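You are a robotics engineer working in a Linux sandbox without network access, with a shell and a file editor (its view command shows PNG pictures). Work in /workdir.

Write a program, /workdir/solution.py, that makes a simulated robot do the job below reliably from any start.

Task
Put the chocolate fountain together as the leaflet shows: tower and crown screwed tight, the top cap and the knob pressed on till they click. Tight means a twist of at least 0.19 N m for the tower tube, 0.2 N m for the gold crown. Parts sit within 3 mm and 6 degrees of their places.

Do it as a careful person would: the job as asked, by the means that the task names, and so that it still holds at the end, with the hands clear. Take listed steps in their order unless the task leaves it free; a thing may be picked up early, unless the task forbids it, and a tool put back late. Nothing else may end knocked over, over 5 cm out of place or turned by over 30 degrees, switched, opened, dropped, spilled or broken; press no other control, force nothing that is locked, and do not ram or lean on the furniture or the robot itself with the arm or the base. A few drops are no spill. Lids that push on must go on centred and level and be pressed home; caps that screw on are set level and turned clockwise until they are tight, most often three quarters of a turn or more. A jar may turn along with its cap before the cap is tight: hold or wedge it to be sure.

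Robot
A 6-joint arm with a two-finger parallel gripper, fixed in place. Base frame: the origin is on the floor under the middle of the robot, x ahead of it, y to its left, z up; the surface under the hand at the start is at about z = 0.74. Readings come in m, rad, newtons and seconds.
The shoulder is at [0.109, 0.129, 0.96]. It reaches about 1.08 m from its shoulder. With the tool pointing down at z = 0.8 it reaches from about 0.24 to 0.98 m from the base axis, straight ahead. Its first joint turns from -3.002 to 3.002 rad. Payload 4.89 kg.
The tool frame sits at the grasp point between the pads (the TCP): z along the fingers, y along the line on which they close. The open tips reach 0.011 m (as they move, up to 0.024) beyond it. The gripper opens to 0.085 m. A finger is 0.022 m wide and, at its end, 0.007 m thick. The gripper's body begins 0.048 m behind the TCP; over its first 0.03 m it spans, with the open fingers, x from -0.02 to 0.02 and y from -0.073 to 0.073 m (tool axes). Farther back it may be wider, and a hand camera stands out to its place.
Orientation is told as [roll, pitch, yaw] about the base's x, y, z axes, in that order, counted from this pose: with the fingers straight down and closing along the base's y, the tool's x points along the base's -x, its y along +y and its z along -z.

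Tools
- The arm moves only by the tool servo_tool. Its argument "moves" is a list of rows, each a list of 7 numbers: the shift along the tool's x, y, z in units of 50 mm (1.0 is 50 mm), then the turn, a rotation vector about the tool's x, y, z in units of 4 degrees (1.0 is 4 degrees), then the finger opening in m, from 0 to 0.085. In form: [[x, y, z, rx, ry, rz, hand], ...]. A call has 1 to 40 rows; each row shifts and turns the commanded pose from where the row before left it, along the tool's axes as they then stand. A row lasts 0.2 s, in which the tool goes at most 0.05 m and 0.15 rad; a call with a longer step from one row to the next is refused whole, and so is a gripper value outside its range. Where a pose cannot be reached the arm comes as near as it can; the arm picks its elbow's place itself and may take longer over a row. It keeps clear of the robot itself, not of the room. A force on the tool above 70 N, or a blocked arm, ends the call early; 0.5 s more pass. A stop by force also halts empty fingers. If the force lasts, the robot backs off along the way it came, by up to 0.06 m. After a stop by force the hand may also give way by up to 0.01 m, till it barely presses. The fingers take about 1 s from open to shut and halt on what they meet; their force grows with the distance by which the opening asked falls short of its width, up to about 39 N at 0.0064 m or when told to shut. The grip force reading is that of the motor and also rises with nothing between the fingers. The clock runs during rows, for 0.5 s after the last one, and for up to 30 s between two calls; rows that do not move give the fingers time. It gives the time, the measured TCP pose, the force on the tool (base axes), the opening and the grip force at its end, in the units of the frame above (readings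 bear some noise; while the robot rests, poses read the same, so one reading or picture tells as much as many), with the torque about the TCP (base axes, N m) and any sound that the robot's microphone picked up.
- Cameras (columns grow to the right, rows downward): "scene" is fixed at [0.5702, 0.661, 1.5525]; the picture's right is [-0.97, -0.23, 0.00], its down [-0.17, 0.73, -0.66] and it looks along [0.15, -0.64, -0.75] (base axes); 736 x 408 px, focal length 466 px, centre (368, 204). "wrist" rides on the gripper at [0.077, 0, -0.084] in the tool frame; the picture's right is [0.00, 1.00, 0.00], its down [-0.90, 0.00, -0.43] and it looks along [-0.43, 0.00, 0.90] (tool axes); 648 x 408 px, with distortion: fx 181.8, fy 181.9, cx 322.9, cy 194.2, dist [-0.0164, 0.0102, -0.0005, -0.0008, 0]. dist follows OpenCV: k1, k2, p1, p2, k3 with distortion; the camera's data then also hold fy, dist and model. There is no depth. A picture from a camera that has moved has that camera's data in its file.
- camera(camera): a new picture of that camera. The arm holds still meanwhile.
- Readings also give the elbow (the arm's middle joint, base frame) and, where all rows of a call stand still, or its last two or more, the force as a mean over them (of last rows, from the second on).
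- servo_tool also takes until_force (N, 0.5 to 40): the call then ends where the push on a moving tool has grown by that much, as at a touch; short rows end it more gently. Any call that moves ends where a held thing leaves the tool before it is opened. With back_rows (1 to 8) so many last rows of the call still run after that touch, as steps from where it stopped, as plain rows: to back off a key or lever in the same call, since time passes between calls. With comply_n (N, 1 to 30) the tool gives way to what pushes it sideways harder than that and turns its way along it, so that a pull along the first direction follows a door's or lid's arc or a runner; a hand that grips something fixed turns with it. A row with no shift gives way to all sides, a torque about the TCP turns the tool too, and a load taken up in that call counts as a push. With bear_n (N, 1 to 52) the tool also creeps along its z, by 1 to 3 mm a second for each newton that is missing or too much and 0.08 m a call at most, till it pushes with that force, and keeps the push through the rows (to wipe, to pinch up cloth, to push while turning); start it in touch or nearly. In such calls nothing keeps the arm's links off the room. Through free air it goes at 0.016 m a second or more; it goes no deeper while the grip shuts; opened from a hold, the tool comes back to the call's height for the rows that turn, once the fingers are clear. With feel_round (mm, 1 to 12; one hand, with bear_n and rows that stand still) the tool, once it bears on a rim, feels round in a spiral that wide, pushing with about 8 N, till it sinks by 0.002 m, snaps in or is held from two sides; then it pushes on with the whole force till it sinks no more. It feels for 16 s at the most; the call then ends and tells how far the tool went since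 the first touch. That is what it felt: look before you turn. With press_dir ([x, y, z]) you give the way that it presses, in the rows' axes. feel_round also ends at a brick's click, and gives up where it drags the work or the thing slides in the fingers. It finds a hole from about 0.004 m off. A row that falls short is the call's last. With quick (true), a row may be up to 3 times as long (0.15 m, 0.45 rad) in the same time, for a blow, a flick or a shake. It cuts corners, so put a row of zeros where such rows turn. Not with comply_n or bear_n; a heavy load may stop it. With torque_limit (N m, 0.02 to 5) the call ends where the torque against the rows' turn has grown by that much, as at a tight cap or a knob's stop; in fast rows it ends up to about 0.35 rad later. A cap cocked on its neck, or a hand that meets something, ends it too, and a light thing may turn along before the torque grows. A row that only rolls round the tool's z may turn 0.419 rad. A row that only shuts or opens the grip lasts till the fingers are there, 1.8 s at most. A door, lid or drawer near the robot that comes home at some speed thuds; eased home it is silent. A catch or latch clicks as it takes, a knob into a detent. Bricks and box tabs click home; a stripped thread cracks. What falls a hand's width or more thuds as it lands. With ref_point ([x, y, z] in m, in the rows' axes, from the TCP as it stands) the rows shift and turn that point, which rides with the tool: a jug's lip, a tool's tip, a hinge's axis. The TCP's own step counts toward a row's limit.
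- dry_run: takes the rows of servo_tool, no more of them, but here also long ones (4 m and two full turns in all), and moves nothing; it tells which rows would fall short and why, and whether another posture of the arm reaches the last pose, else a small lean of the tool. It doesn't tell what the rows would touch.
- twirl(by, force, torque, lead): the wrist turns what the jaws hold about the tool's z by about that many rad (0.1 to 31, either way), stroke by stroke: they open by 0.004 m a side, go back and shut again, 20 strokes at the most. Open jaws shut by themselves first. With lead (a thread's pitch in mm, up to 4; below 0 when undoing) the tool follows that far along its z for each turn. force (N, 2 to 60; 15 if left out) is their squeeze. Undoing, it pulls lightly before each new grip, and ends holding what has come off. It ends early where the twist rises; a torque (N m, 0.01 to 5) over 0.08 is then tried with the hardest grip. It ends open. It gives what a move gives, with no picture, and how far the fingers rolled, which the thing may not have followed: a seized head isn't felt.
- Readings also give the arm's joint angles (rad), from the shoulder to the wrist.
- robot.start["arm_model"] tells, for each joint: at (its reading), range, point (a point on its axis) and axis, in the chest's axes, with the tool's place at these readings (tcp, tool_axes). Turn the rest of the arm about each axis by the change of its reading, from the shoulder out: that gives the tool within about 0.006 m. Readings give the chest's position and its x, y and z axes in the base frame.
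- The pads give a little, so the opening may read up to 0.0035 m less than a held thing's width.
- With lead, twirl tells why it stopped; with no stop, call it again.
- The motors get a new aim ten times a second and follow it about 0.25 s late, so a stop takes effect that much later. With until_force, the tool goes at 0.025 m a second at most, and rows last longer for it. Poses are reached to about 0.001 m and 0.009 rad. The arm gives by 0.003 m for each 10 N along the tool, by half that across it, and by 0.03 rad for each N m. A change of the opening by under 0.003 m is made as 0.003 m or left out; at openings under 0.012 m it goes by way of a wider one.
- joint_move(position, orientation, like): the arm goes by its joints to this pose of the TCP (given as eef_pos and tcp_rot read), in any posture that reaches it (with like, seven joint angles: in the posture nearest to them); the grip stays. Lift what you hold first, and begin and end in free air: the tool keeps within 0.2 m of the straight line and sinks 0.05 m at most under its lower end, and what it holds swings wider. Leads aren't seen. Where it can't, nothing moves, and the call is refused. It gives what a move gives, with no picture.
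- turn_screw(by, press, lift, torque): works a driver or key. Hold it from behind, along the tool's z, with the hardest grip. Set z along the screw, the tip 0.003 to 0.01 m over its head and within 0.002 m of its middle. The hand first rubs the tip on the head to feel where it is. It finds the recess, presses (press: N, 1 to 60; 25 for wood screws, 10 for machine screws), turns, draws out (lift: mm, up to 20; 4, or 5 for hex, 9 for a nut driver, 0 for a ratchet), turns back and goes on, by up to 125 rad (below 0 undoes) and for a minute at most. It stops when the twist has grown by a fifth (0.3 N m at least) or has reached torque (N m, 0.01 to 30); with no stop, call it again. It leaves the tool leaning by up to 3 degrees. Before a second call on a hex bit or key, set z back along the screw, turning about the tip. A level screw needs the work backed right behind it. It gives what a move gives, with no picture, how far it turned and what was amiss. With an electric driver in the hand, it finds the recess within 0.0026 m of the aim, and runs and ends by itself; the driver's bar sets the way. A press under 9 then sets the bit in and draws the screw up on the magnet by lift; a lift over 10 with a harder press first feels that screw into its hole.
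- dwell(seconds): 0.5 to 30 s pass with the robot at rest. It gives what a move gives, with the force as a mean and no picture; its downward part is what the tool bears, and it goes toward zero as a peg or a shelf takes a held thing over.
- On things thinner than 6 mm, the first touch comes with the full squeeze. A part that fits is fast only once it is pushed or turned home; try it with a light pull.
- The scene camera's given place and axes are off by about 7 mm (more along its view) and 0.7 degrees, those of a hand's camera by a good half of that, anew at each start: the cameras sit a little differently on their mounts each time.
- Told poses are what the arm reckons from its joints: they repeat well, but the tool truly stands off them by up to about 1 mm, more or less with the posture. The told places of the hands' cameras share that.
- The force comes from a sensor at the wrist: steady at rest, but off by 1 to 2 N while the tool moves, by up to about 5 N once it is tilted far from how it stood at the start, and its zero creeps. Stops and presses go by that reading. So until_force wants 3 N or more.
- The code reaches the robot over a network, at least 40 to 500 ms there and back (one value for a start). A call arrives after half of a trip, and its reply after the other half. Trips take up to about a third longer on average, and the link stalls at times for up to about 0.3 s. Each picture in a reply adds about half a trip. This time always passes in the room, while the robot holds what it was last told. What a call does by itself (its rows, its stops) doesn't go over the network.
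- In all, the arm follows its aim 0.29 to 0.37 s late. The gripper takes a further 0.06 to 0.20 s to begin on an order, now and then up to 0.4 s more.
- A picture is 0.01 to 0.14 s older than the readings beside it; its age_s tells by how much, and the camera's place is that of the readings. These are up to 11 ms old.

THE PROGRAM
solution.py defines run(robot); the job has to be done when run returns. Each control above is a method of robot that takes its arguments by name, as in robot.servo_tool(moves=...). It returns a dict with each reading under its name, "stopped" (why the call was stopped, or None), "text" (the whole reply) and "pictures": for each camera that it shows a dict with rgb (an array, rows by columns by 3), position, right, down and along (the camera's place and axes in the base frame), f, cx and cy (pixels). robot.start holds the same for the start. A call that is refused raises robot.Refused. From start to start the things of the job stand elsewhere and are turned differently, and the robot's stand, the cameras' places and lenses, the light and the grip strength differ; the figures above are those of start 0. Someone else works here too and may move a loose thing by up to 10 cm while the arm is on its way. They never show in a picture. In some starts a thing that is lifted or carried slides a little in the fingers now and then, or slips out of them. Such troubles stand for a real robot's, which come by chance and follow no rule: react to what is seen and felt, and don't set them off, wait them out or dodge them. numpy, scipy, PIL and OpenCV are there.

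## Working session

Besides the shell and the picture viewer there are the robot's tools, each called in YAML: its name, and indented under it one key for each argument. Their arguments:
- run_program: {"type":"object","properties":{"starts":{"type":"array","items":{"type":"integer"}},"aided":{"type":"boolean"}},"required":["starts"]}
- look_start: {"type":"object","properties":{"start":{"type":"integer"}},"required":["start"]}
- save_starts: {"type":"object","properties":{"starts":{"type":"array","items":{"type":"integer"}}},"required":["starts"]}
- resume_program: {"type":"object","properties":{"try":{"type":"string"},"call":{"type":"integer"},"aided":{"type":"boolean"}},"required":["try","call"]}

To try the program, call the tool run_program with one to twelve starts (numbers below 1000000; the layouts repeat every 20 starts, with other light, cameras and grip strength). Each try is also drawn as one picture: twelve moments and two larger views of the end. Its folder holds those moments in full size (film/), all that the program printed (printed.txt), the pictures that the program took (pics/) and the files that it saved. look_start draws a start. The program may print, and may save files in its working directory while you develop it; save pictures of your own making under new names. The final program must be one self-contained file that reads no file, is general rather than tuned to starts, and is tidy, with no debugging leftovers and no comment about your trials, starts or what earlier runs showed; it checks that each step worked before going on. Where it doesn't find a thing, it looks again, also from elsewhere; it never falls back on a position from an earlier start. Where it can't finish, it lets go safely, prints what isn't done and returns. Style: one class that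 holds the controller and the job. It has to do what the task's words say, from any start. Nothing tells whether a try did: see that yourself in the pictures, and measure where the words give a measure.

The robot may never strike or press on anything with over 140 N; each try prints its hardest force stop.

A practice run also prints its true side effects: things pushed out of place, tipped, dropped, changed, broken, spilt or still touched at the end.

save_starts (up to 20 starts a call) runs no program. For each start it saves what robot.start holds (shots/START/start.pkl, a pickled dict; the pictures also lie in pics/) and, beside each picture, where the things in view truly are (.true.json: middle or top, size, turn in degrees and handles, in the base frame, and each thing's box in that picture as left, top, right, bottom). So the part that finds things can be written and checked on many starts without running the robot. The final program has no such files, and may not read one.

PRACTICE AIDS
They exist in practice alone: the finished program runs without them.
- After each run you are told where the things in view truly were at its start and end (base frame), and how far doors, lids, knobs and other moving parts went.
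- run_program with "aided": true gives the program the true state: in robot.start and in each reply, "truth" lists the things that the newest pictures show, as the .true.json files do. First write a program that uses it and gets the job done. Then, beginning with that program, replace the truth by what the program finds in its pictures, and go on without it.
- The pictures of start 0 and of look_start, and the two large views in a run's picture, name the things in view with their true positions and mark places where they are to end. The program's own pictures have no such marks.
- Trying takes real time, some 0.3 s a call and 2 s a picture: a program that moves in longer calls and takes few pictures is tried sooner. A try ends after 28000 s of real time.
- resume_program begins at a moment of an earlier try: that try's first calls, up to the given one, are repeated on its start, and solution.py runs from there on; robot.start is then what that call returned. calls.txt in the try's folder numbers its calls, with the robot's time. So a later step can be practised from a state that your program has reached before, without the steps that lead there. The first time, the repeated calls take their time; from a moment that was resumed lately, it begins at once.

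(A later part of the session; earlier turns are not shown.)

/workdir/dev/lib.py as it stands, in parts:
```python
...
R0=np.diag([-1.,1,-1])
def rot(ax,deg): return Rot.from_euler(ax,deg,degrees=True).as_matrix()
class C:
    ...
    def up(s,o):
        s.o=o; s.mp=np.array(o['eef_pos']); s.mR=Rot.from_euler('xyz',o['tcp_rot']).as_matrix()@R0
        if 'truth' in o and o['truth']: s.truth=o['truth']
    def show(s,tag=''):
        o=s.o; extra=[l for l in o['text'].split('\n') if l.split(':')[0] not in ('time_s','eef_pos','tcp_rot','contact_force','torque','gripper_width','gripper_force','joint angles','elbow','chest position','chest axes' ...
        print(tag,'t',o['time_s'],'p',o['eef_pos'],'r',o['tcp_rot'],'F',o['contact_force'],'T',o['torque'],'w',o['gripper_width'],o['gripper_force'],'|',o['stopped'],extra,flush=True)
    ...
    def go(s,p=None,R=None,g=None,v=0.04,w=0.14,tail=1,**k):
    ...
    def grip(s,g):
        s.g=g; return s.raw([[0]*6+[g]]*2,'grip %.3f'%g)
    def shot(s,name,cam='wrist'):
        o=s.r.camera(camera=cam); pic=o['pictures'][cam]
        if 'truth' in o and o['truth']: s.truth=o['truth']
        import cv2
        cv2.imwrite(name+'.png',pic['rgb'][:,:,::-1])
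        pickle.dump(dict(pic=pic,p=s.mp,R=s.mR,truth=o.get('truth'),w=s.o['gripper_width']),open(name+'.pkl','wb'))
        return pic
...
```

View /tmp/v/a.png

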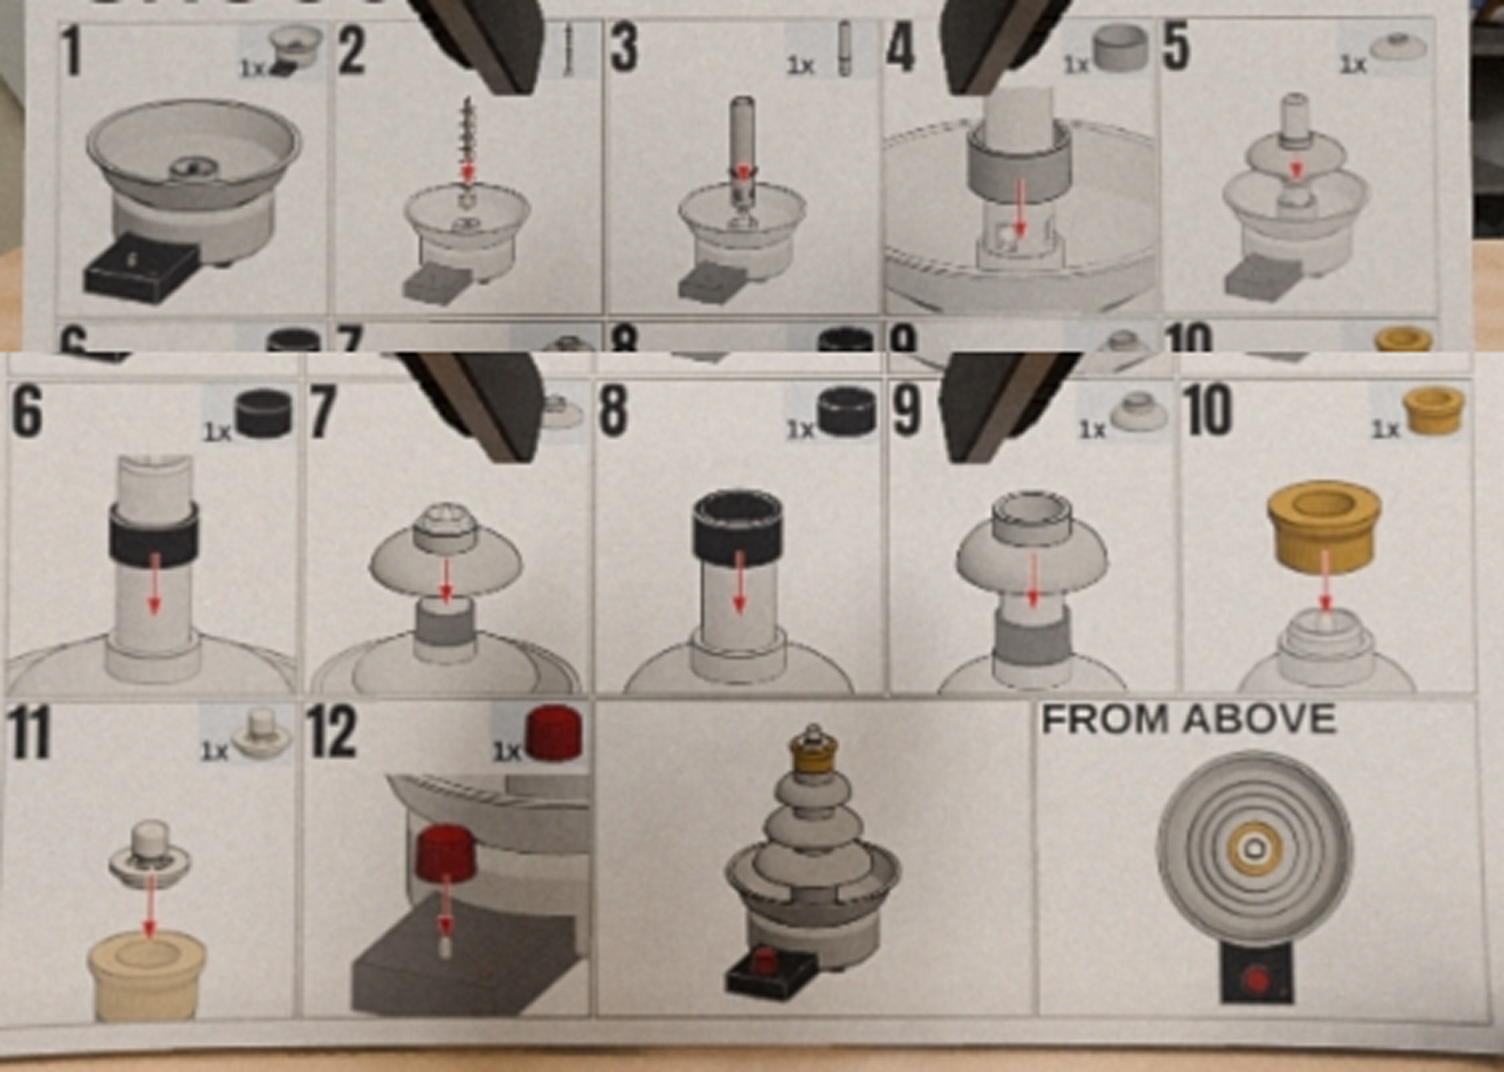

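run_program:
  starts: [10]
  aided: true

```text
start 10: the program ran to its end; ended at 98 s after 55 calls; force stops 2, the hardest at 70 N; side effects: none; picture: runs/005_start10/film.png
truly, at the start (base frame, m): fountain base middle [0.62, 0.343, 0.789], turned -43.0 degrees; auger middle [0.6, 0.544, 0.837], turned -43.0 degrees; pierced guard ring middle [0.551, 0.492, 0.761], turned -43.0 degrees; large fountain tier middle [0.446, 0.692, 0.763], turned -100.0 degrees; black spacer middle [0.497, 0.435, 0.759], turned 146.0 degrees; middle fountain tier middle [0.897, 0.212, 0.765], turned -177.0 degrees; black spacer middle [0.724, 0.21, 0.759], turned -45.0 degrees; small fountain tier middle [0.422, 0.508, 0.765], turned 51.0 degrees; tower tube middle [0.823, 0.309, 0.834], turned -45.0 degrees; gold crown middle [0.772, 0.258, 0.761], turned -45.0 degrees; white top cap middle [0.766, 0.144, 0.761], turned -19.0 degrees; red knob middle [0.837, 0.074, 0.753], turned -26.0 degrees
truly, at the end (base frame, m): fountain base middle [0.62, 0.343, 0.789], turned -43.0 degrees; auger middle [0.6, 0.544, 0.837], turned -43.0 degrees; pierced guard ring middle [0.551, 0.492, 0.761], turned -43.0 degrees; large fountain tier middle [0.446, 0.692, 0.763], turned -100.0 degrees; black spacer middle [0.497, 0.435, 0.759], turned 146.0 degrees; middle fountain tier middle [0.897, 0.212, 0.765], turned -177.0 degrees; black spacer middle [0.724, 0.21, 0.759], turned -45.0 degrees; small fountain tier middle [0.422, 0.508, 0.765], turned 51.0 degrees; tower tube middle [0.823, 0.309, 0.834], turned -45.0 degrees; gold crown middle [0.772, 0.258, 0.761], turned -45.0 degrees; white top cap middle [0.766, 0.144, 0.761], turned -19.0 degrees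; red knob middle [0.837, 0.074, 0.753], turned -26.0 degrees; blue peg board middle [0.824, 0.222, 0.752], turned -45.0 degrees
 0.0, 0.819] F [0.4, 0.1, 0.3] T [-0.01, 0.05, 0.0] w 0.0853 0.0 | None ['stops so far: 2, the hardest at 70 N']
8 {'name': 'tower tube', 'centre': [0.823, 0.309, 0.834], 'size': [0.04, 0.04, 0.172], 'yaw': -45.0, 'tilt': 0, 'foot_top_z': [0.748, 0.92]}
go [0.823 0.309 1.   ] t 76.5 p [0.8235, 0.3091, 0.9994] r [-0.002, 0.0, 0.819] F [0.1, -0.4, -0.2] T [0.05, 0.01, 0.02] w 0.0853 0.0 | None ['stops so far: 2, the hardest at 70 N']
go [0.772 0.258 1.   ] t 78.1 p [0.7716, 0.2575, 1.0004] r [-0.002, -0.002, 0.819] F [0.3, 0.2, 0.2] T [-0.03, 0.03, 0.01] w 0.0853 0.1 | None ['stops so far: 2, the hardest at 70 N']
go [0.772 0.258 0.794] t 80.5 p [0.7713, 0.2582, 0.7935] r [0.001, 0.003, 0.819] F [0.4, -0.1, 0.2] T [0.01, 0.06, 0.02] w 0.0853 0.0 | None ['stops so far: 2, the hardest at 70 N']
9 {'name': 'gold crown', 'centre': [0.772, 0.258, 0.761], 'size': [0.05, 0.05, 0.026], 'yaw': -45.0, 'tilt': 0, 'foot_top_z': [0.748, 0.774]}
go [0.772 0.258 1.   ] t 83.4 p [0.7723, 0.2578, 0.9997] r [0.001, 0.003, 0.819] F [0.4, 0.1, 0.2] T [-0.01, 0.05, 0.01] w 0.0853 0.2 | None ['stops so far: 2, the hardest at 70 N']
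go [0.766 0.144 1.   ] t 85.2 p [0.767, 0.1436, 0.9996] r [0.003, -0.006, 0.82] F [0.3, 0.3, 0.0] T [-0.05, 0.04, 0.02] w 0.0853 0.2 | None ['stops so far: 2, the hardest at 70 N']
go [0.766 0.144 0.794] t 87.5 p [0.7657, 0.1438, 0.7941] r [-0.003, 0.005, 0.829] F [0.3, 0.1, 0.2] T [-0.03, 0.04, 0.01] w 0.0853 0.1 | None ['stops so far: 2, the hardest at 70 N']
10 {'name': 'white top cap', 'centre': [0.766, 0.144, 0.761], 'size': [0.036, 0.036, 0.026], 'yaw': -19.0, 'tilt': 0, 'foot_top_z': [0.748, 0.774]}
go [0.766 0.144 1.   ] t 90.5 p [0.7656, 0.1437, 0.9998] r [0.0, -0.002, 0.82] F [0.3, 0.1, -0.2] T [-0.01, 0.04, 0.0] w 0.0853 0.1 | None ['stops so far: 2, the hardest at 70 N']
go [0.837 0.074 1.   ] t 92.3 p [0.8367, 0.0728, 0.9999] r [0.0, -0.002, 0.818] F [0.0, 0.2, 0.0] T [-0.02, 0.02, 0.01] w 0.0853 0.0 | None ['stops so far: 2, the hardest at 70 N']
go [0.837 0.074 0.788] t 94.7 p [0.8361, 0.0748, 0.788] r [0.003, 0.0, 0.82] F [0.6, -0.1, 0.5] T [0.02, 0.08, 0.03] w 0.0853 0.1 | None ['stops so far: 2, the hardest at 70 N']
11 {'name': 'red knob', 'centre': [0.837, 0.074, 0.753], 'size': [0.027, 0.027, 0.019], 'yaw': -26.0, 'tilt': 19, 'foot_top_z': [0.739, 0.768]}
go [0.837 0.074 1.   ] t 97.7 p [0.8376, 0.0739, 0.9997] r [0.002, 0.0, 0.82] F [0.4, -0.3, 0.0] T [0.04, 0.05, 0.02] w 0.0853 0.0 | None ['stops so far: 2, the hardest at 70 N']
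```

```bash
cd /workdir; d=$(ls -d runs/* | tail -1); grep -v "| None" $d/printed.txt | cut -c1-400; python3 -c "
import cv2,numpy as np
n=['base0','base1','base2','base3']+['p%d'%i for i in range(1,12)]
ims=[cv2.resize(cv2.imread(f'$d/{k}.png')[60:340,184:464],None,fx=1.4,fy=1.4,interpolation=cv2.INTER_CUBIC) for k in n]
cv2.imwrite('/tmp/v/a.png',np.vstack([np.hstack(ims[i:i+5]) for i in (0,5,10)]))
"
```

```text
1 {'name': 'auger', 'centre': [0.6, 0.544, 0.837], 'size': [0.024, 0.024, 0.178], 'yaw': -43.0, 'tilt': 0, 'foot_top_z': [0.748, 0.926]}
go [0.551 0.492 0.794] t 27.3 p [0.5493, 0.4929, 0.8083] r [-0.007, 0.003, 0.819] F [0.0, 0.4, 0.3] T [-0.06, 0.0, 0.0] w 0.0853 0.0 | stopped in row 7: the force on the tool passed its limit at 70 N (the readings are from after the stop); the commanded pose is now the measured one ['stops so far: 1, the hardest at 70 N', 'stopped in row 7: the force on the tool passed its limit at 70 N (the readi
2 {'name': 'pierced guard ring', 'centre': [0.551, 0.492, 0.761], 'size': [0.049, 0.049, 0.026], 'yaw': -43.0, 'tilt': 0, 'foot_top_z': [0.748, 0.774]}
3 {'name': 'large fountain tier', 'centre': [0.446, 0.692, 0.763], 'size': [0.128, 0.128, 0.034], 'yaw': -100.0, 'tilt': 5, 'foot_top_z': [0.738, 0.787]}
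go [0.497 0.435 0.79 ] t 42.1 p [0.4974, 0.4357, 0.8051] r [-0.005, 0.0, 0.819] F [-0.4, 0.3, 0.1] T [-0.02, -0.02, 0.0] w 0.0853 0.1 | stopped in row 7: the force on the tool passed its limit at 70 N (the readings are from after the stop); the commanded pose is now the measured one ['stops so far: 2, the hardest at 70 N', 'stopped in row 7: the force on the tool passed its limit at 70 N (the read
4 {'name': 'black spacer', 'centre': [0.497, 0.435, 0.759], 'size': [0.041, 0.041, 0.022], 'yaw': 146.0, 'tilt': 0, 'foot_top_z': [0.748, 0.77]}
5 {'name': 'middle fountain tier', 'centre': [0.897, 0.212, 0.765], 'size': [0.104, 0.104, 0.034], 'yaw': -177.0, 'tilt': 0, 'foot_top_z': [0.748, 0.782]}
6 {'name': 'black spacer', 'centre': [0.724, 0.21, 0.759], 'size': [0.041, 0.041, 0.022], 'yaw': -45.0, 'tilt': 0, 'foot_top_z': [0.748, 0.77]}
7 {'name': 'small fountain tier', 'centre': [0.422, 0.508, 0.765], 'size': [0.081, 0.081, 0.034], 'yaw': 51.0, 'tilt': 0, 'foot_top_z': [0.748, 0.782]}
8 {'name': 'tower tube', 'centre': [0.823, 0.309, 0.834], 'size': [0.04, 0.04, 0.172], 'yaw': -45.0, 'tilt': 0, 'foot_top_z': [0.748, 0.92]}
9 {'name': 'gold crown', 'centre': [0.772, 0.258, 0.761], 'size': [0.05, 0.05, 0.026], 'yaw': -45.0, 'tilt': 0, 'foot_top_z': [0.748, 0.774]}
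10 {'name': 'white top cap', 'centre': [0.766, 0.144, 0.761], 'size': [0.036, 0.036, 0.026], 'yaw': -19.0, 'tilt': 0, 'foot_top_z': [0.748, 0.774]}
11 {'name': 'red knob', 'centre': [0.837, 0.074, 0.753], 'size': [0.027, 0.027, 0.019], 'yaw': -26.0, 'tilt': 19, 'foot_top_z': [0.739, 0.768]}
```

View /tmp/v/a.png

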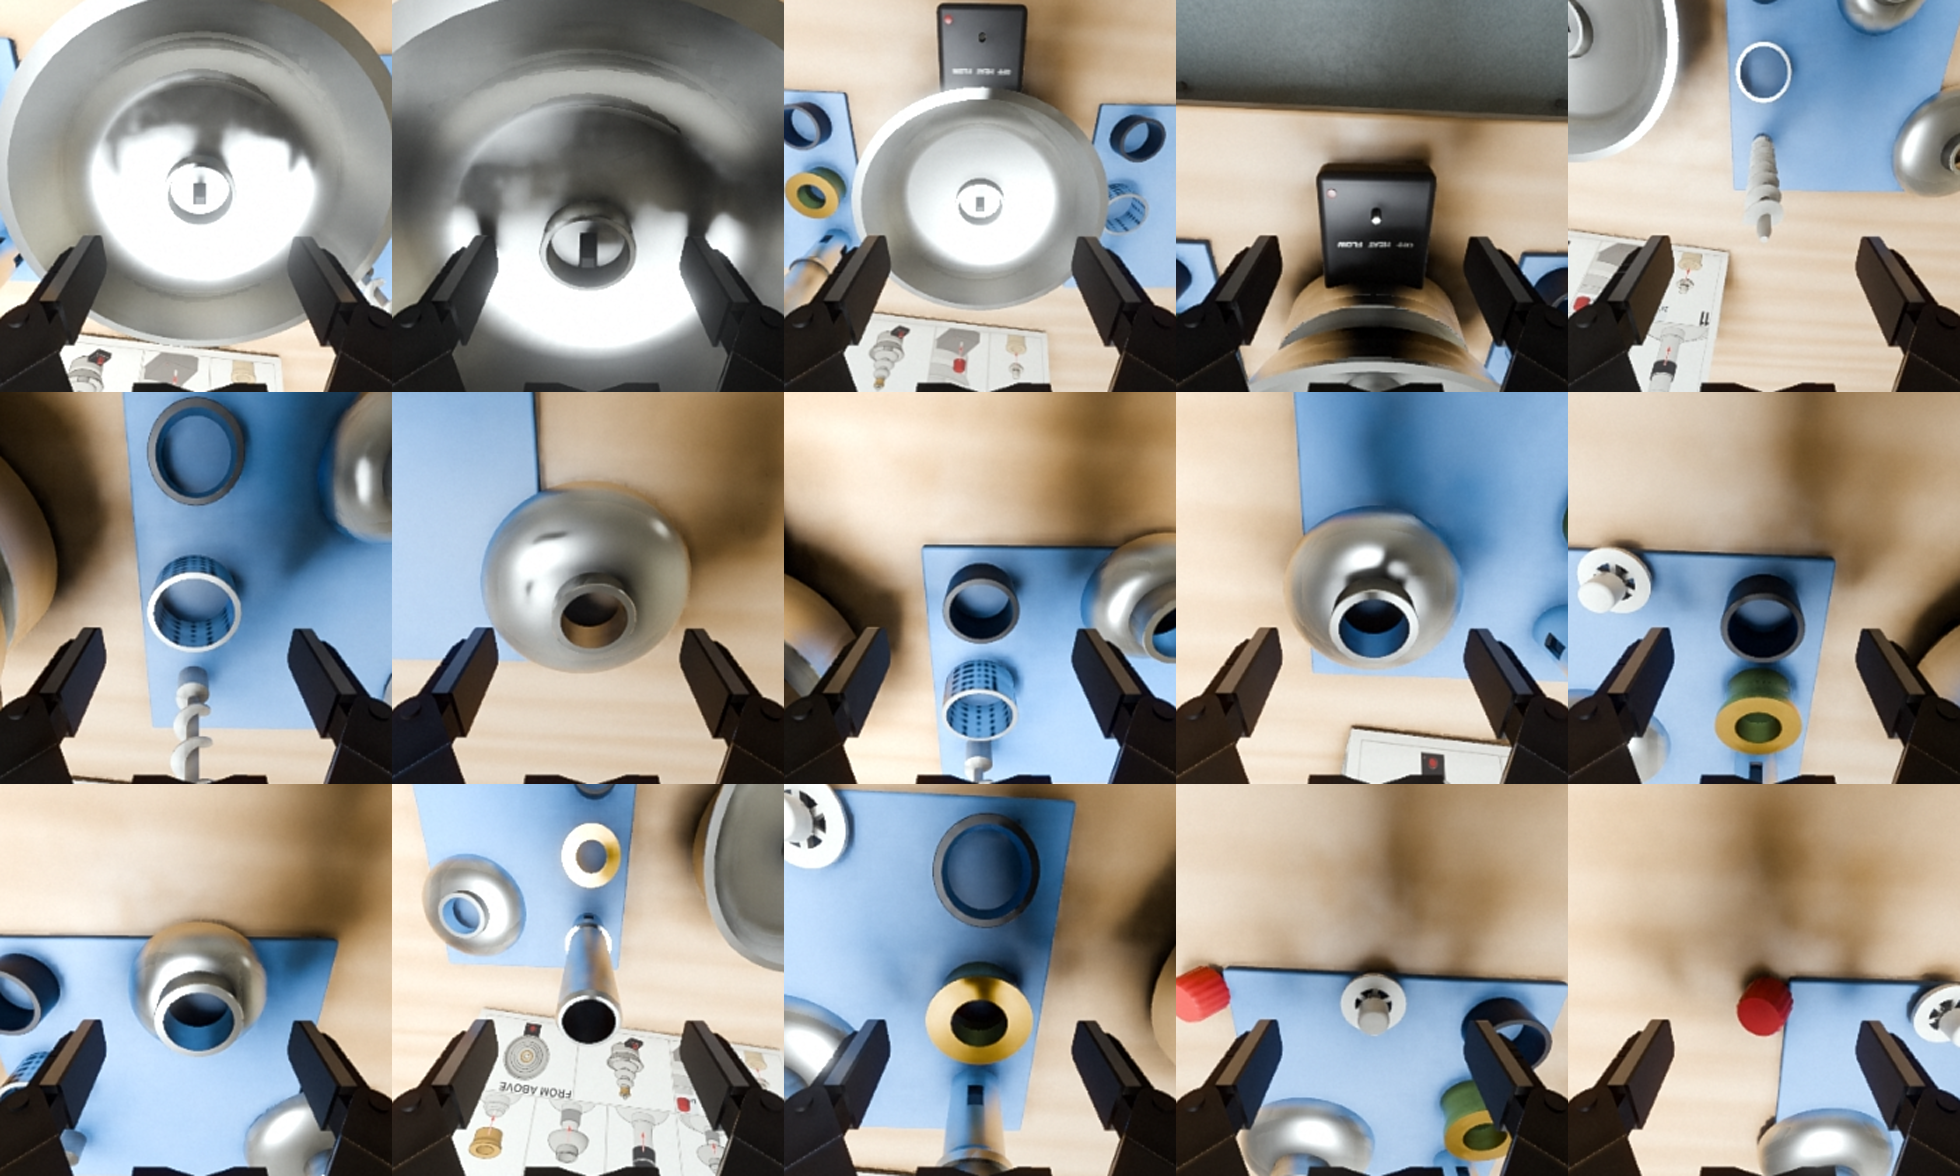

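```bash
cd /workdir; cat > solution.py <<'E'
import sys; sys.path.insert(0,'/workdir/dev')
from lib import *
def run(robot):
    c=C(robot)
    s=robot.start['pictures']['scene']; print({k:v for k,v in s.items() if k!='rgb'})
    al=np.array(s['along']); dn=np.array(s['down']); ri=np.array(s['right'])
    P=np.array(s['position'])+0.55*al+0.12*dn
    z=dn
    for k,(x,g) in enumerate(((ri,0.085),(al,0.085),(al,0.04),(al,0.015),(-ri,0.04))):
        R=np.array([x,np.cross(z,x),z]).T; R=Rot.from_matrix(R).as_matrix()
        try:
            o=robot.joint_move(position=[float(v) for v in P],orientation=[float(v) for v in Rot.from_matrix(R@R0.T).as_euler('xyz')]); c.up(o); c.show('jm')
        except robot.Refused as e: print('refused',e); continue
        c.grip(g); c.shot('h%d'%k,'scene')
E
```

```text
(no output)
```

run_program:
  starts: [7]
  aided: false

```text
start 7: the program ran to its end; ended at 22 s after 15 calls; force stops 0; side effects: none; picture: runs/006_start7/film.png
truly, at the start (base frame, m): fountain base middle [0.403, -0.615, 0.789], turned -135.0 degrees; auger middle [0.591, -0.544, 0.837], turned -130.0 degrees; pierced guard ring middle [0.536, -0.498, 0.761], turned -130.0 degrees; large fountain tier middle [0.681, -0.433, 0.765], turned 38.0 degrees; black spacer middle [0.429, -0.446, 0.756], turned -140.0 degrees; middle fountain tier middle [0.263, -0.851, 0.765], turned -135.0 degrees; black spacer middle [0.242, -0.642, 0.756], turned 140.0 degrees; small fountain tier middle [0.501, -0.357, 0.764], turned -12.0 degrees; tower tube middle [0.403, -0.761, 0.76], turned 40.0 degrees; gold crown middle [0.293, -0.737, 0.761], turned -135.0 degrees; white top cap middle [0.225, -0.759, 0.761], turned -12.0 degrees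; red knob middle [0.141, -0.787, 0.757], turned 70.0 degrees
truly, at the end (base frame, m): fountain base middle [0.403, -0.615, 0.789], turned -135.0 degrees; large fountain tier middle [0.681, -0.433, 0.765], turned 38.0 degrees; black spacer middle [0.429, -0.446, 0.756], turned -140.0 degrees; middle fountain tier middle [0.263, -0.851, 0.765], turned -135.0 degrees; black spacer middle [0.242, -0.642, 0.756], turned 140.0 degrees; small fountain tier middle [0.501, -0.357, 0.764], turned -12.0 degrees; tower tube middle [0.403, -0.761, 0.76], turned 40.0 degrees; gold crown middle [0.293, -0.737, 0.761], turned -135.0 degrees; white top cap middle [0.225, -0.759, 0.761], turned -12.0 degrees; red knob middle [0.141, -0.787, 0.757], turned 70.0 degrees; blue peg board middle [0.258, -0.789, 0.752], turned -135.0 degrees
{'position': array([-0.1634, -0.7118,  1.6113]), 'right': array([ 0.227 , -0.9739,  0.    ]), 'down': array([-0.7748, -0.1806, -0.6059]), 'along': array([ 0.59  ,  0.1376, -0.7956]), 'f': 450.9, 'cx': 368.0, 'cy': 204.0, 'age_s': 0.134}
jm t 6.3 p [0.0686, -0.6579, 1.101] r [0.92, 0.0, 1.801] F [-0.6, -0.6, 2.6] T [0.09, -0.42, -0.08] w 0.0853 0.1 | None []
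grip 0.085 t 7.4 p [0.0685, -0.6579, 1.101] r [0.92, 0.0, 1.801] F [-0.7, -0.6, 2.8] T [0.09, -0.46, -0.09] w 0.0853 0.0 | None ['mean force: [-0.63, -0.7, 2.61]']
jm t 10.3 p [0.0686, -0.6579, 1.101] r [0.002, -0.92, -2.913] F [-0.8, -1.0, 3.4] T [0.15, -0.52, -0.13] w 0.0853 0.1 | None []
grip 0.085 t 11.4 p [0.0686, -0.6579, 1.101] r [0.003, -0.92, -2.914] F [-0.8, -1.0, 3.0] T [0.13, -0.47, -0.13] w 0.0853 0.1 | None ['mean force: [-0.72, -0.83, 3.18]']
jm t 12.5 p [0.0686, -0.6579, 1.101] r [0.003, -0.92, -2.914] F [-0.5, -0.8, 3.5] T [0.13, -0.51, -0.12] w 0.0853 0.1 | None []
grip 0.040 t 14.5 p [0.0686, -0.6579, 1.101] r [0.003, -0.92, -2.914] F [-0.8, -0.7, 3.1] T [0.12, -0.48, -0.09] w 0.0396 0.0 | None ['mean force: [-0.74, -0.81, 3.18]']
jm t 15.6 p [0.0686, -0.6579, 1.101] r [0.003, -0.92, -2.914] F [-0.7, -0.9, 3.4] T [0.14, -0.51, -0.12] w 0.0396 0.2 | None []
grip 0.015 t 17.2 p [0.0686, -0.6579, 1.101] r [0.003, -0.92, -2.914] F [-0.8, -1.0, 3.3] T [0.15, -0.5, -0.13] w 0.0148 0.1 | None ['mean force: [-0.69, -0.84, 3.19]']
jm t 20.0 p [0.0681, -0.658, 1.101] r [-0.918, -0.002, -1.34] F [-0.4, -0.5, 2.9] T [0.11, -0.43, -0.08] w 0.0148 0.0 | None []
grip 0.040 t 21.6 p [0.0681, -0.658, 1.101] r [-0.918, -0.002, -1.342] F [-0.4, -0.4, 2.9] T [0.09, -0.43, -0.06] w 0.0396 0.1 | None ['mean force: [-0.51, -0.64, 2.88]']
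```

```bash
cd /workdir; cat > /tmp/h.py <<'E'
import cv2,numpy as np,pickle,glob
d=sorted(glob.glob('runs/*'))[-1]
out=[]
for k in (0,1,2,3):
    D=pickle.load(open(f'{d}/h{k}.pkl','rb')); pic=D['pic']; R=D['R']; p=D['p']
    ax=R[:,0] if k==0 else R[:,1]
    u,v=np.meshgrid(np.arange(-0.12,0.12,0.0005),np.arange(-0.30,0.04,0.0005))
    P=p+u[...,None]*ax+v[...,None]*R[:,2]-pic['position']
    zz=P@pic['along']; x=P@pic['right']/zz*pic['f']+pic['cx']; y=P@pic['down']/zz*pic['f']+pic['cy']
    im=cv2.remap(pic['rgb'][:,:,::-1].copy(),x.astype('f4'),y.astype('f4'),cv2.INTER_CUBIC)
    im=(255*(im/255.)**0.6).astype('u1')
    for a in range(-120,121,20):
        X=int((a+120)*2); cv2.line(im,(X,0),(X,680),(0,200,0) if a else (0,0,255),1); cv2.putText(im,str(a),(X,675),0,0.35,(0,0,255))
    for b in range(-300,41,20):
        Y=int((b+300)*2); cv2.line(im,(0,Y),(480,Y),(0,200,0) if b else (0,0,255),1); cv2.putText(im,str(b),(0,Y),0,0.35,(0,0,255))
    out.append(im)
cv2.imwrite('/tmp/v/a.png',np.hstack(out))
E
python3 /tmp/h.py
```

```text
(no output)
```

View /tmp/v/a.png

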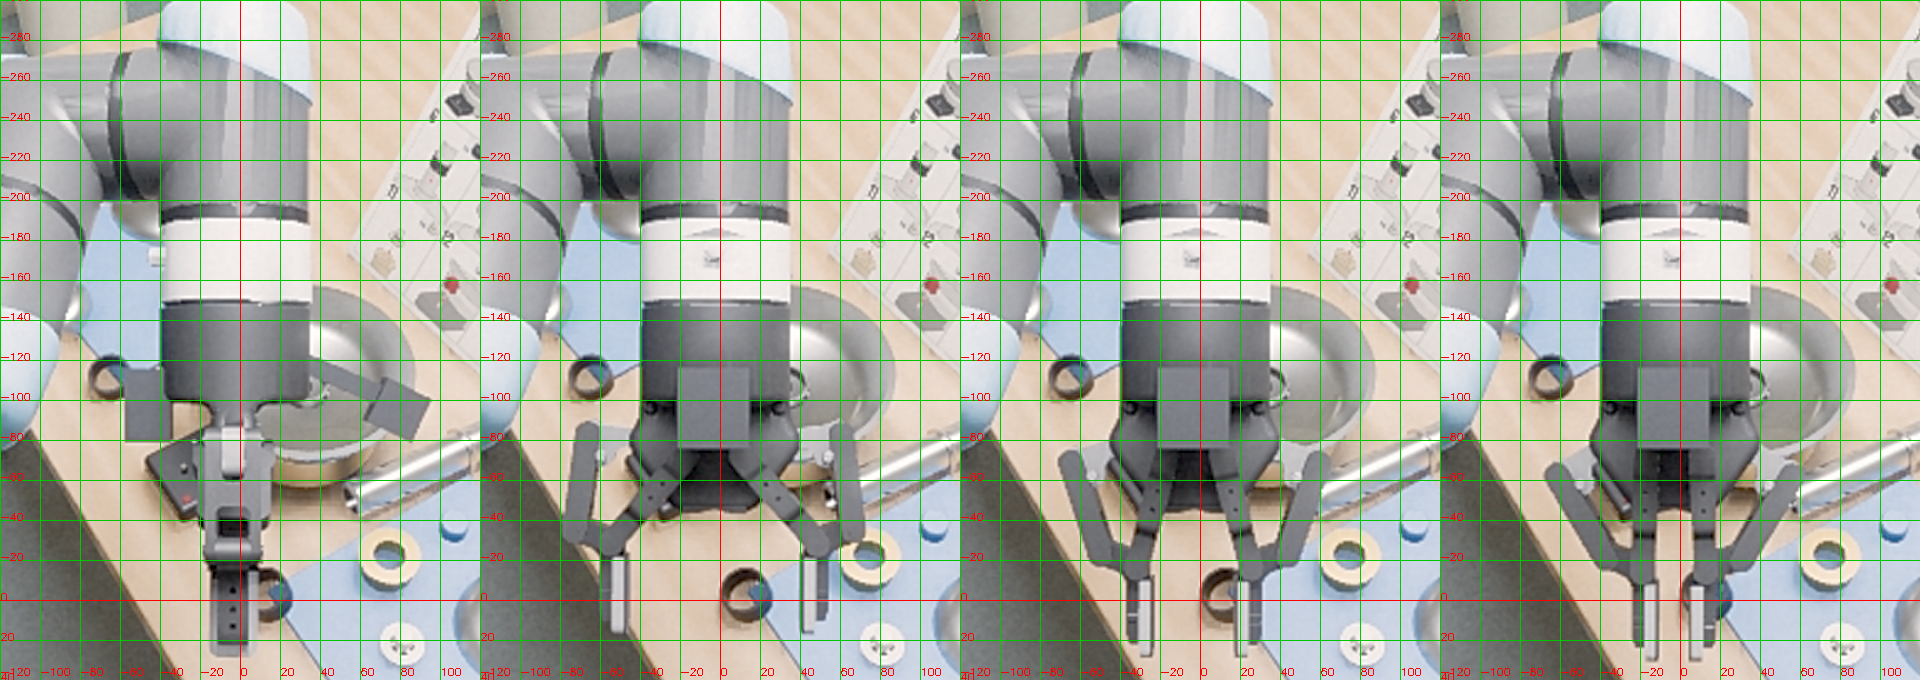

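```bash
cd /workdir; cat > solution.py <<'E'
import sys; sys.path.insert(0,'/workdir/dev')
from lib import *
def run(robot):
    c=C(robot)
    b=c.T('fountain base')[0]; Rz=rot('z',b['yaw']+90); B=np.array(b['centre']);B[2]=0
    W=lambda v:B+Rz@np.array(v)
    T={t['name']:t for t in c.truth}
    c.go(W([0.0,0,1.05]),Rz@R0)
    k=0
    for yaw,pit,z in ((0,0,0.93),(90,0,0.93),(170,0,0.93),(-80,0,0.93),(0,-25,0.89),(0,25,0.90)):
        c.go(W([0.03,0,z]),Rz@rot('z',-yaw+(0 if yaw<100 else 0))@rot('y',pit)@R0); c.shot('cal%d'%k); k+=1
    c.go(W([0.03,0,0.82]),Rz@rot('y',-15)@R0); c.shot('boss0')
    c.go(W([0.03,0,0.83]),Rz@rot('z',60)@R0); c.shot('boss1')
    c.go(W([0.03,0,1.0]),Rz@R0)
    c.go(W([-0.1,0,0.9]),Rz@R0,g=0.06)
    c.go(W([-0.095,0,0.80]),Rz@rot('y',-20)@R0); c.shot('pin0')
    c.go(W([-0.105,0,0.80]),Rz@rot('z',60)@rot('y',-10)@R0); c.shot('pin1')
    c.go(W([-0.1,0,1.0]),Rz@R0,g=0.085)
    A=np.array(T['auger']['centre']);A[2]=0
    c.go(A+[0,0,1.0],Rz@R0)
    c.go(A+[0,0,0.925],Rz@rot('y',-45)@R0); c.shot('aug0')
    c.go(A+[0,0,0.87],Rz@rot('y',-50)@R0); c.shot('aug1')
    c.go(A+[0,0,0.83],Rz@rot('y',-50)@R0); c.shot('aug2')
    c.go(A+[0,0,1.0],Rz@rot('y',-50)@R0)
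    A=np.array(T['tower tube']['centre']);A[2]=0
    c.go(A+[0,0,1.0],Rz@R0)
    c.go(A+[0,0,0.92],Rz@rot('y',-20)@R0); c.shot('tube0')
    c.go(A+[0,0,0.92],Rz@rot('y',-55)@R0); c.shot('tube1')
    c.go(A+[0,0,0.87],Rz@rot('y',-55)@R0); c.shot('tube2')
    c.go(A+[0,0,1.0],Rz@rot('y',-55)@R0)
E
```

```text
(no output)
```

run_program:
  starts: [12]
  aided: true

```text
start 12: the program ran to its end; ended at 34 s after 40 calls; force stops 0; side effects: none; picture: runs/007_start12/film.png
truly, at the start (base frame, m): fountain base middle [0.743, -0.085, 0.789], turned -92.0 degrees; auger middle [0.849, 0.093, 0.837], turned -85.0 degrees; pierced guard ring middle [0.778, 0.088, 0.761], turned -85.0 degrees; large fountain tier middle [0.854, 0.3, 0.762], turned 107.0 degrees; black spacer middle [0.706, 0.121, 0.759], turned 87.0 degrees; middle fountain tier middle [0.838, -0.364, 0.765], turned -91.0 degrees; black spacer middle [0.67, -0.428, 0.755], turned 43.0 degrees; small fountain tier middle [0.708, 0.221, 0.765], turned -47.0 degrees; tower tube middle [0.852, -0.263, 0.834], turned -91.0 degrees; gold crown middle [0.916, -0.242, 0.758], turned -12.0 degrees; white top cap middle [0.731, -0.327, 0.761], turned -91.0 degrees; red knob middle [0.864, -0.452, 0.749], turned -1.0 degrees
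truly, at the end (base frame, m): fountain base middle [0.743, -0.085, 0.789], turned -92.0 degrees; auger middle [0.849, 0.093, 0.837], turned -85.0 degrees; pierced guard ring middle [0.778, 0.088, 0.761], turned -85.0 degrees; large fountain tier middle [0.854, 0.3, 0.762], turned 107.0 degrees; black spacer middle [0.706, 0.121, 0.759], turned 87.0 degrees; middle fountain tier middle [0.838, -0.364, 0.765], turned -91.0 degrees; black spacer middle [0.67, -0.428, 0.755], turned 43.0 degrees; small fountain tier middle [0.708, 0.221, 0.765], turned -47.0 degrees; tower tube middle [0.852, -0.263, 0.834], turned -91.0 degrees; gold crown middle [0.916, -0.242, 0.758], turned -12.0 degrees; white top cap middle [0.731, -0.327, 0.761], turned -91.0 degrees; red knob middle [0.864, -0.452, 0.749], turned -1.0 degrees; blue peg board middle [0.791, -0.323, 0.752], turned -91.0 degrees; blue tier board middle [0.784, 0.163, 0.751], turned -85.0 degrees; fountain leaflet middle [1.082, -0.053, 0.873], turned -94.0 degrees
, -0.1] T [0.04, -0.06, 0.0] w 0.0852 0.0 | None ['out of reach, approached as far as the arm can: row 1 (row 1: joint 6 at its end (1 is at the shoulder); short by 0.01 m and 0.14 rad)']
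go [0.849 0.093 0.87 ] t 26.7 p [0.7682, -0.0952, 0.9281] r [-0.042, -0.002, 2.887] F [-0.5, -0.8, -0.1] T [0.13, -0.06, -0.01] w 0.0852 0.1 | None ['out of reach, approached as far as the arm can: row 1 (row 1: joint 6 at its end (1 is at the shoulder); short by 0.01 m and 0.14 rad)']
go [0.849 0.093 0.83 ] t 27.8 p [0.7682, -0.0953, 0.9281] r [-0.042, -0.002, 2.887] F [-0.2, -1.1, -0.3] T [0.16, -0.02, -0.01] w 0.0852 0.1 | None ['out of reach, approached as far as the arm can: row 1 (row 1: joint 6 at its end (1 is at the shoulder); short by 0.011 m and 0.14 rad)']
go [0.849 0.093 1.   ] t 29.0 p [0.7675, -0.0959, 0.9282] r [-0.054, -0.003, 2.887] F [-0.2, -0.6, -0.6] T [0.1, -0.03, 0.0] w 0.0852 0.1 | None ['out of reach, approached as far as the arm can: row 1 (row 1: joint 6 at its end (1 is at the shoulder); short by 0.01 m and 0.14 rad)']
go [ 0.852 -0.263  1.   ] t 29.9 p [0.7681, -0.097, 0.9281] r [-0.054, -0.004, 2.878] F [-0.5, -0.5, -0.8] T [0.09, -0.07, -0.01] w 0.0852 0.0 | None ['out of reach, approached as far as the arm can: row 1 (row 1: joint 6 at its end (1 is at the shoulder); short by 0.008 m and 0.14 rad)']
go [ 0.852 -0.263  0.92 ] t 30.8 p [0.7676, -0.0985, 0.9281] r [-0.054, -0.004, 2.878] F [-0.3, -0.7, -0.9] T [0.11, -0.04, -0.01] w 0.0852 0.0 | None ['out of reach, approached as far as the arm can: row 1 (row 1: joint 6 at its end (1 is at the shoulder); short by 0.008 m and 0.14 rad)']
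go [ 0.852 -0.263  0.92 ] t 32.0 p [0.7672, -0.0999, 0.9283] r [-0.066, -0.003, 2.869] F [-0.3, -0.3, -0.3] T [0.06, -0.04, 0.0] w 0.0852 0.0 | None ['out of reach, approached as far as the arm can: row 1 (row 1: joint 6 at its end (1 is at the shoulder); short by 0.007 m and 0.122 rad)']
go [ 0.852 -0.263  0.87 ] t 33.2 p [0.7677, -0.1024, 0.9284] r [-0.082, -0.004, 2.86] F [-0.2, 0.0, -0.2] T [0.02, -0.01, -0.01] w 0.0852 0.1 | None ['out of reach, approached as far as the arm can: row 1 (row 1: joint 6 at its end (1 is at the shoulder); short by 0.007 m and 0.122 rad)']
go [ 0.852 -0.263  1.   ] t 34.3 p [0.7682, -0.1044, 0.9283] r [-0.096, -0.005, 2.861] F [-0.9, -0.8, -0.3] T [0.13, -0.12, -0.01] w 0.0852 0.1 | None ['out of reach, approached as far as the arm can: row 1 (row 1: joint 6 at its end (1 is at the shoulder); short by 0.007 m and 0.122 rad)']
```

```bash
cd /workdir; d=$(ls -d runs/* | tail -1); python3 -c "
import cv2,numpy as np
n=['boss0','boss1','pin0','pin1','aug0','aug1','aug2','tube0','tube1','tube2']
ims=[cv2.resize(cv2.rotate(cv2.imread(f'$d/{k}.png')[40:340,250:400],cv2.ROTATE_180),None,fx=2.5,fy=2.5,interpolation=cv2.INTER_CUBIC) for k in n]
cv2.imwrite('/tmp/v/a.png',np.vstack([np.hstack(ims[i:i+5]) for i in (0,5)]))
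"
```

```text
(no output)
```

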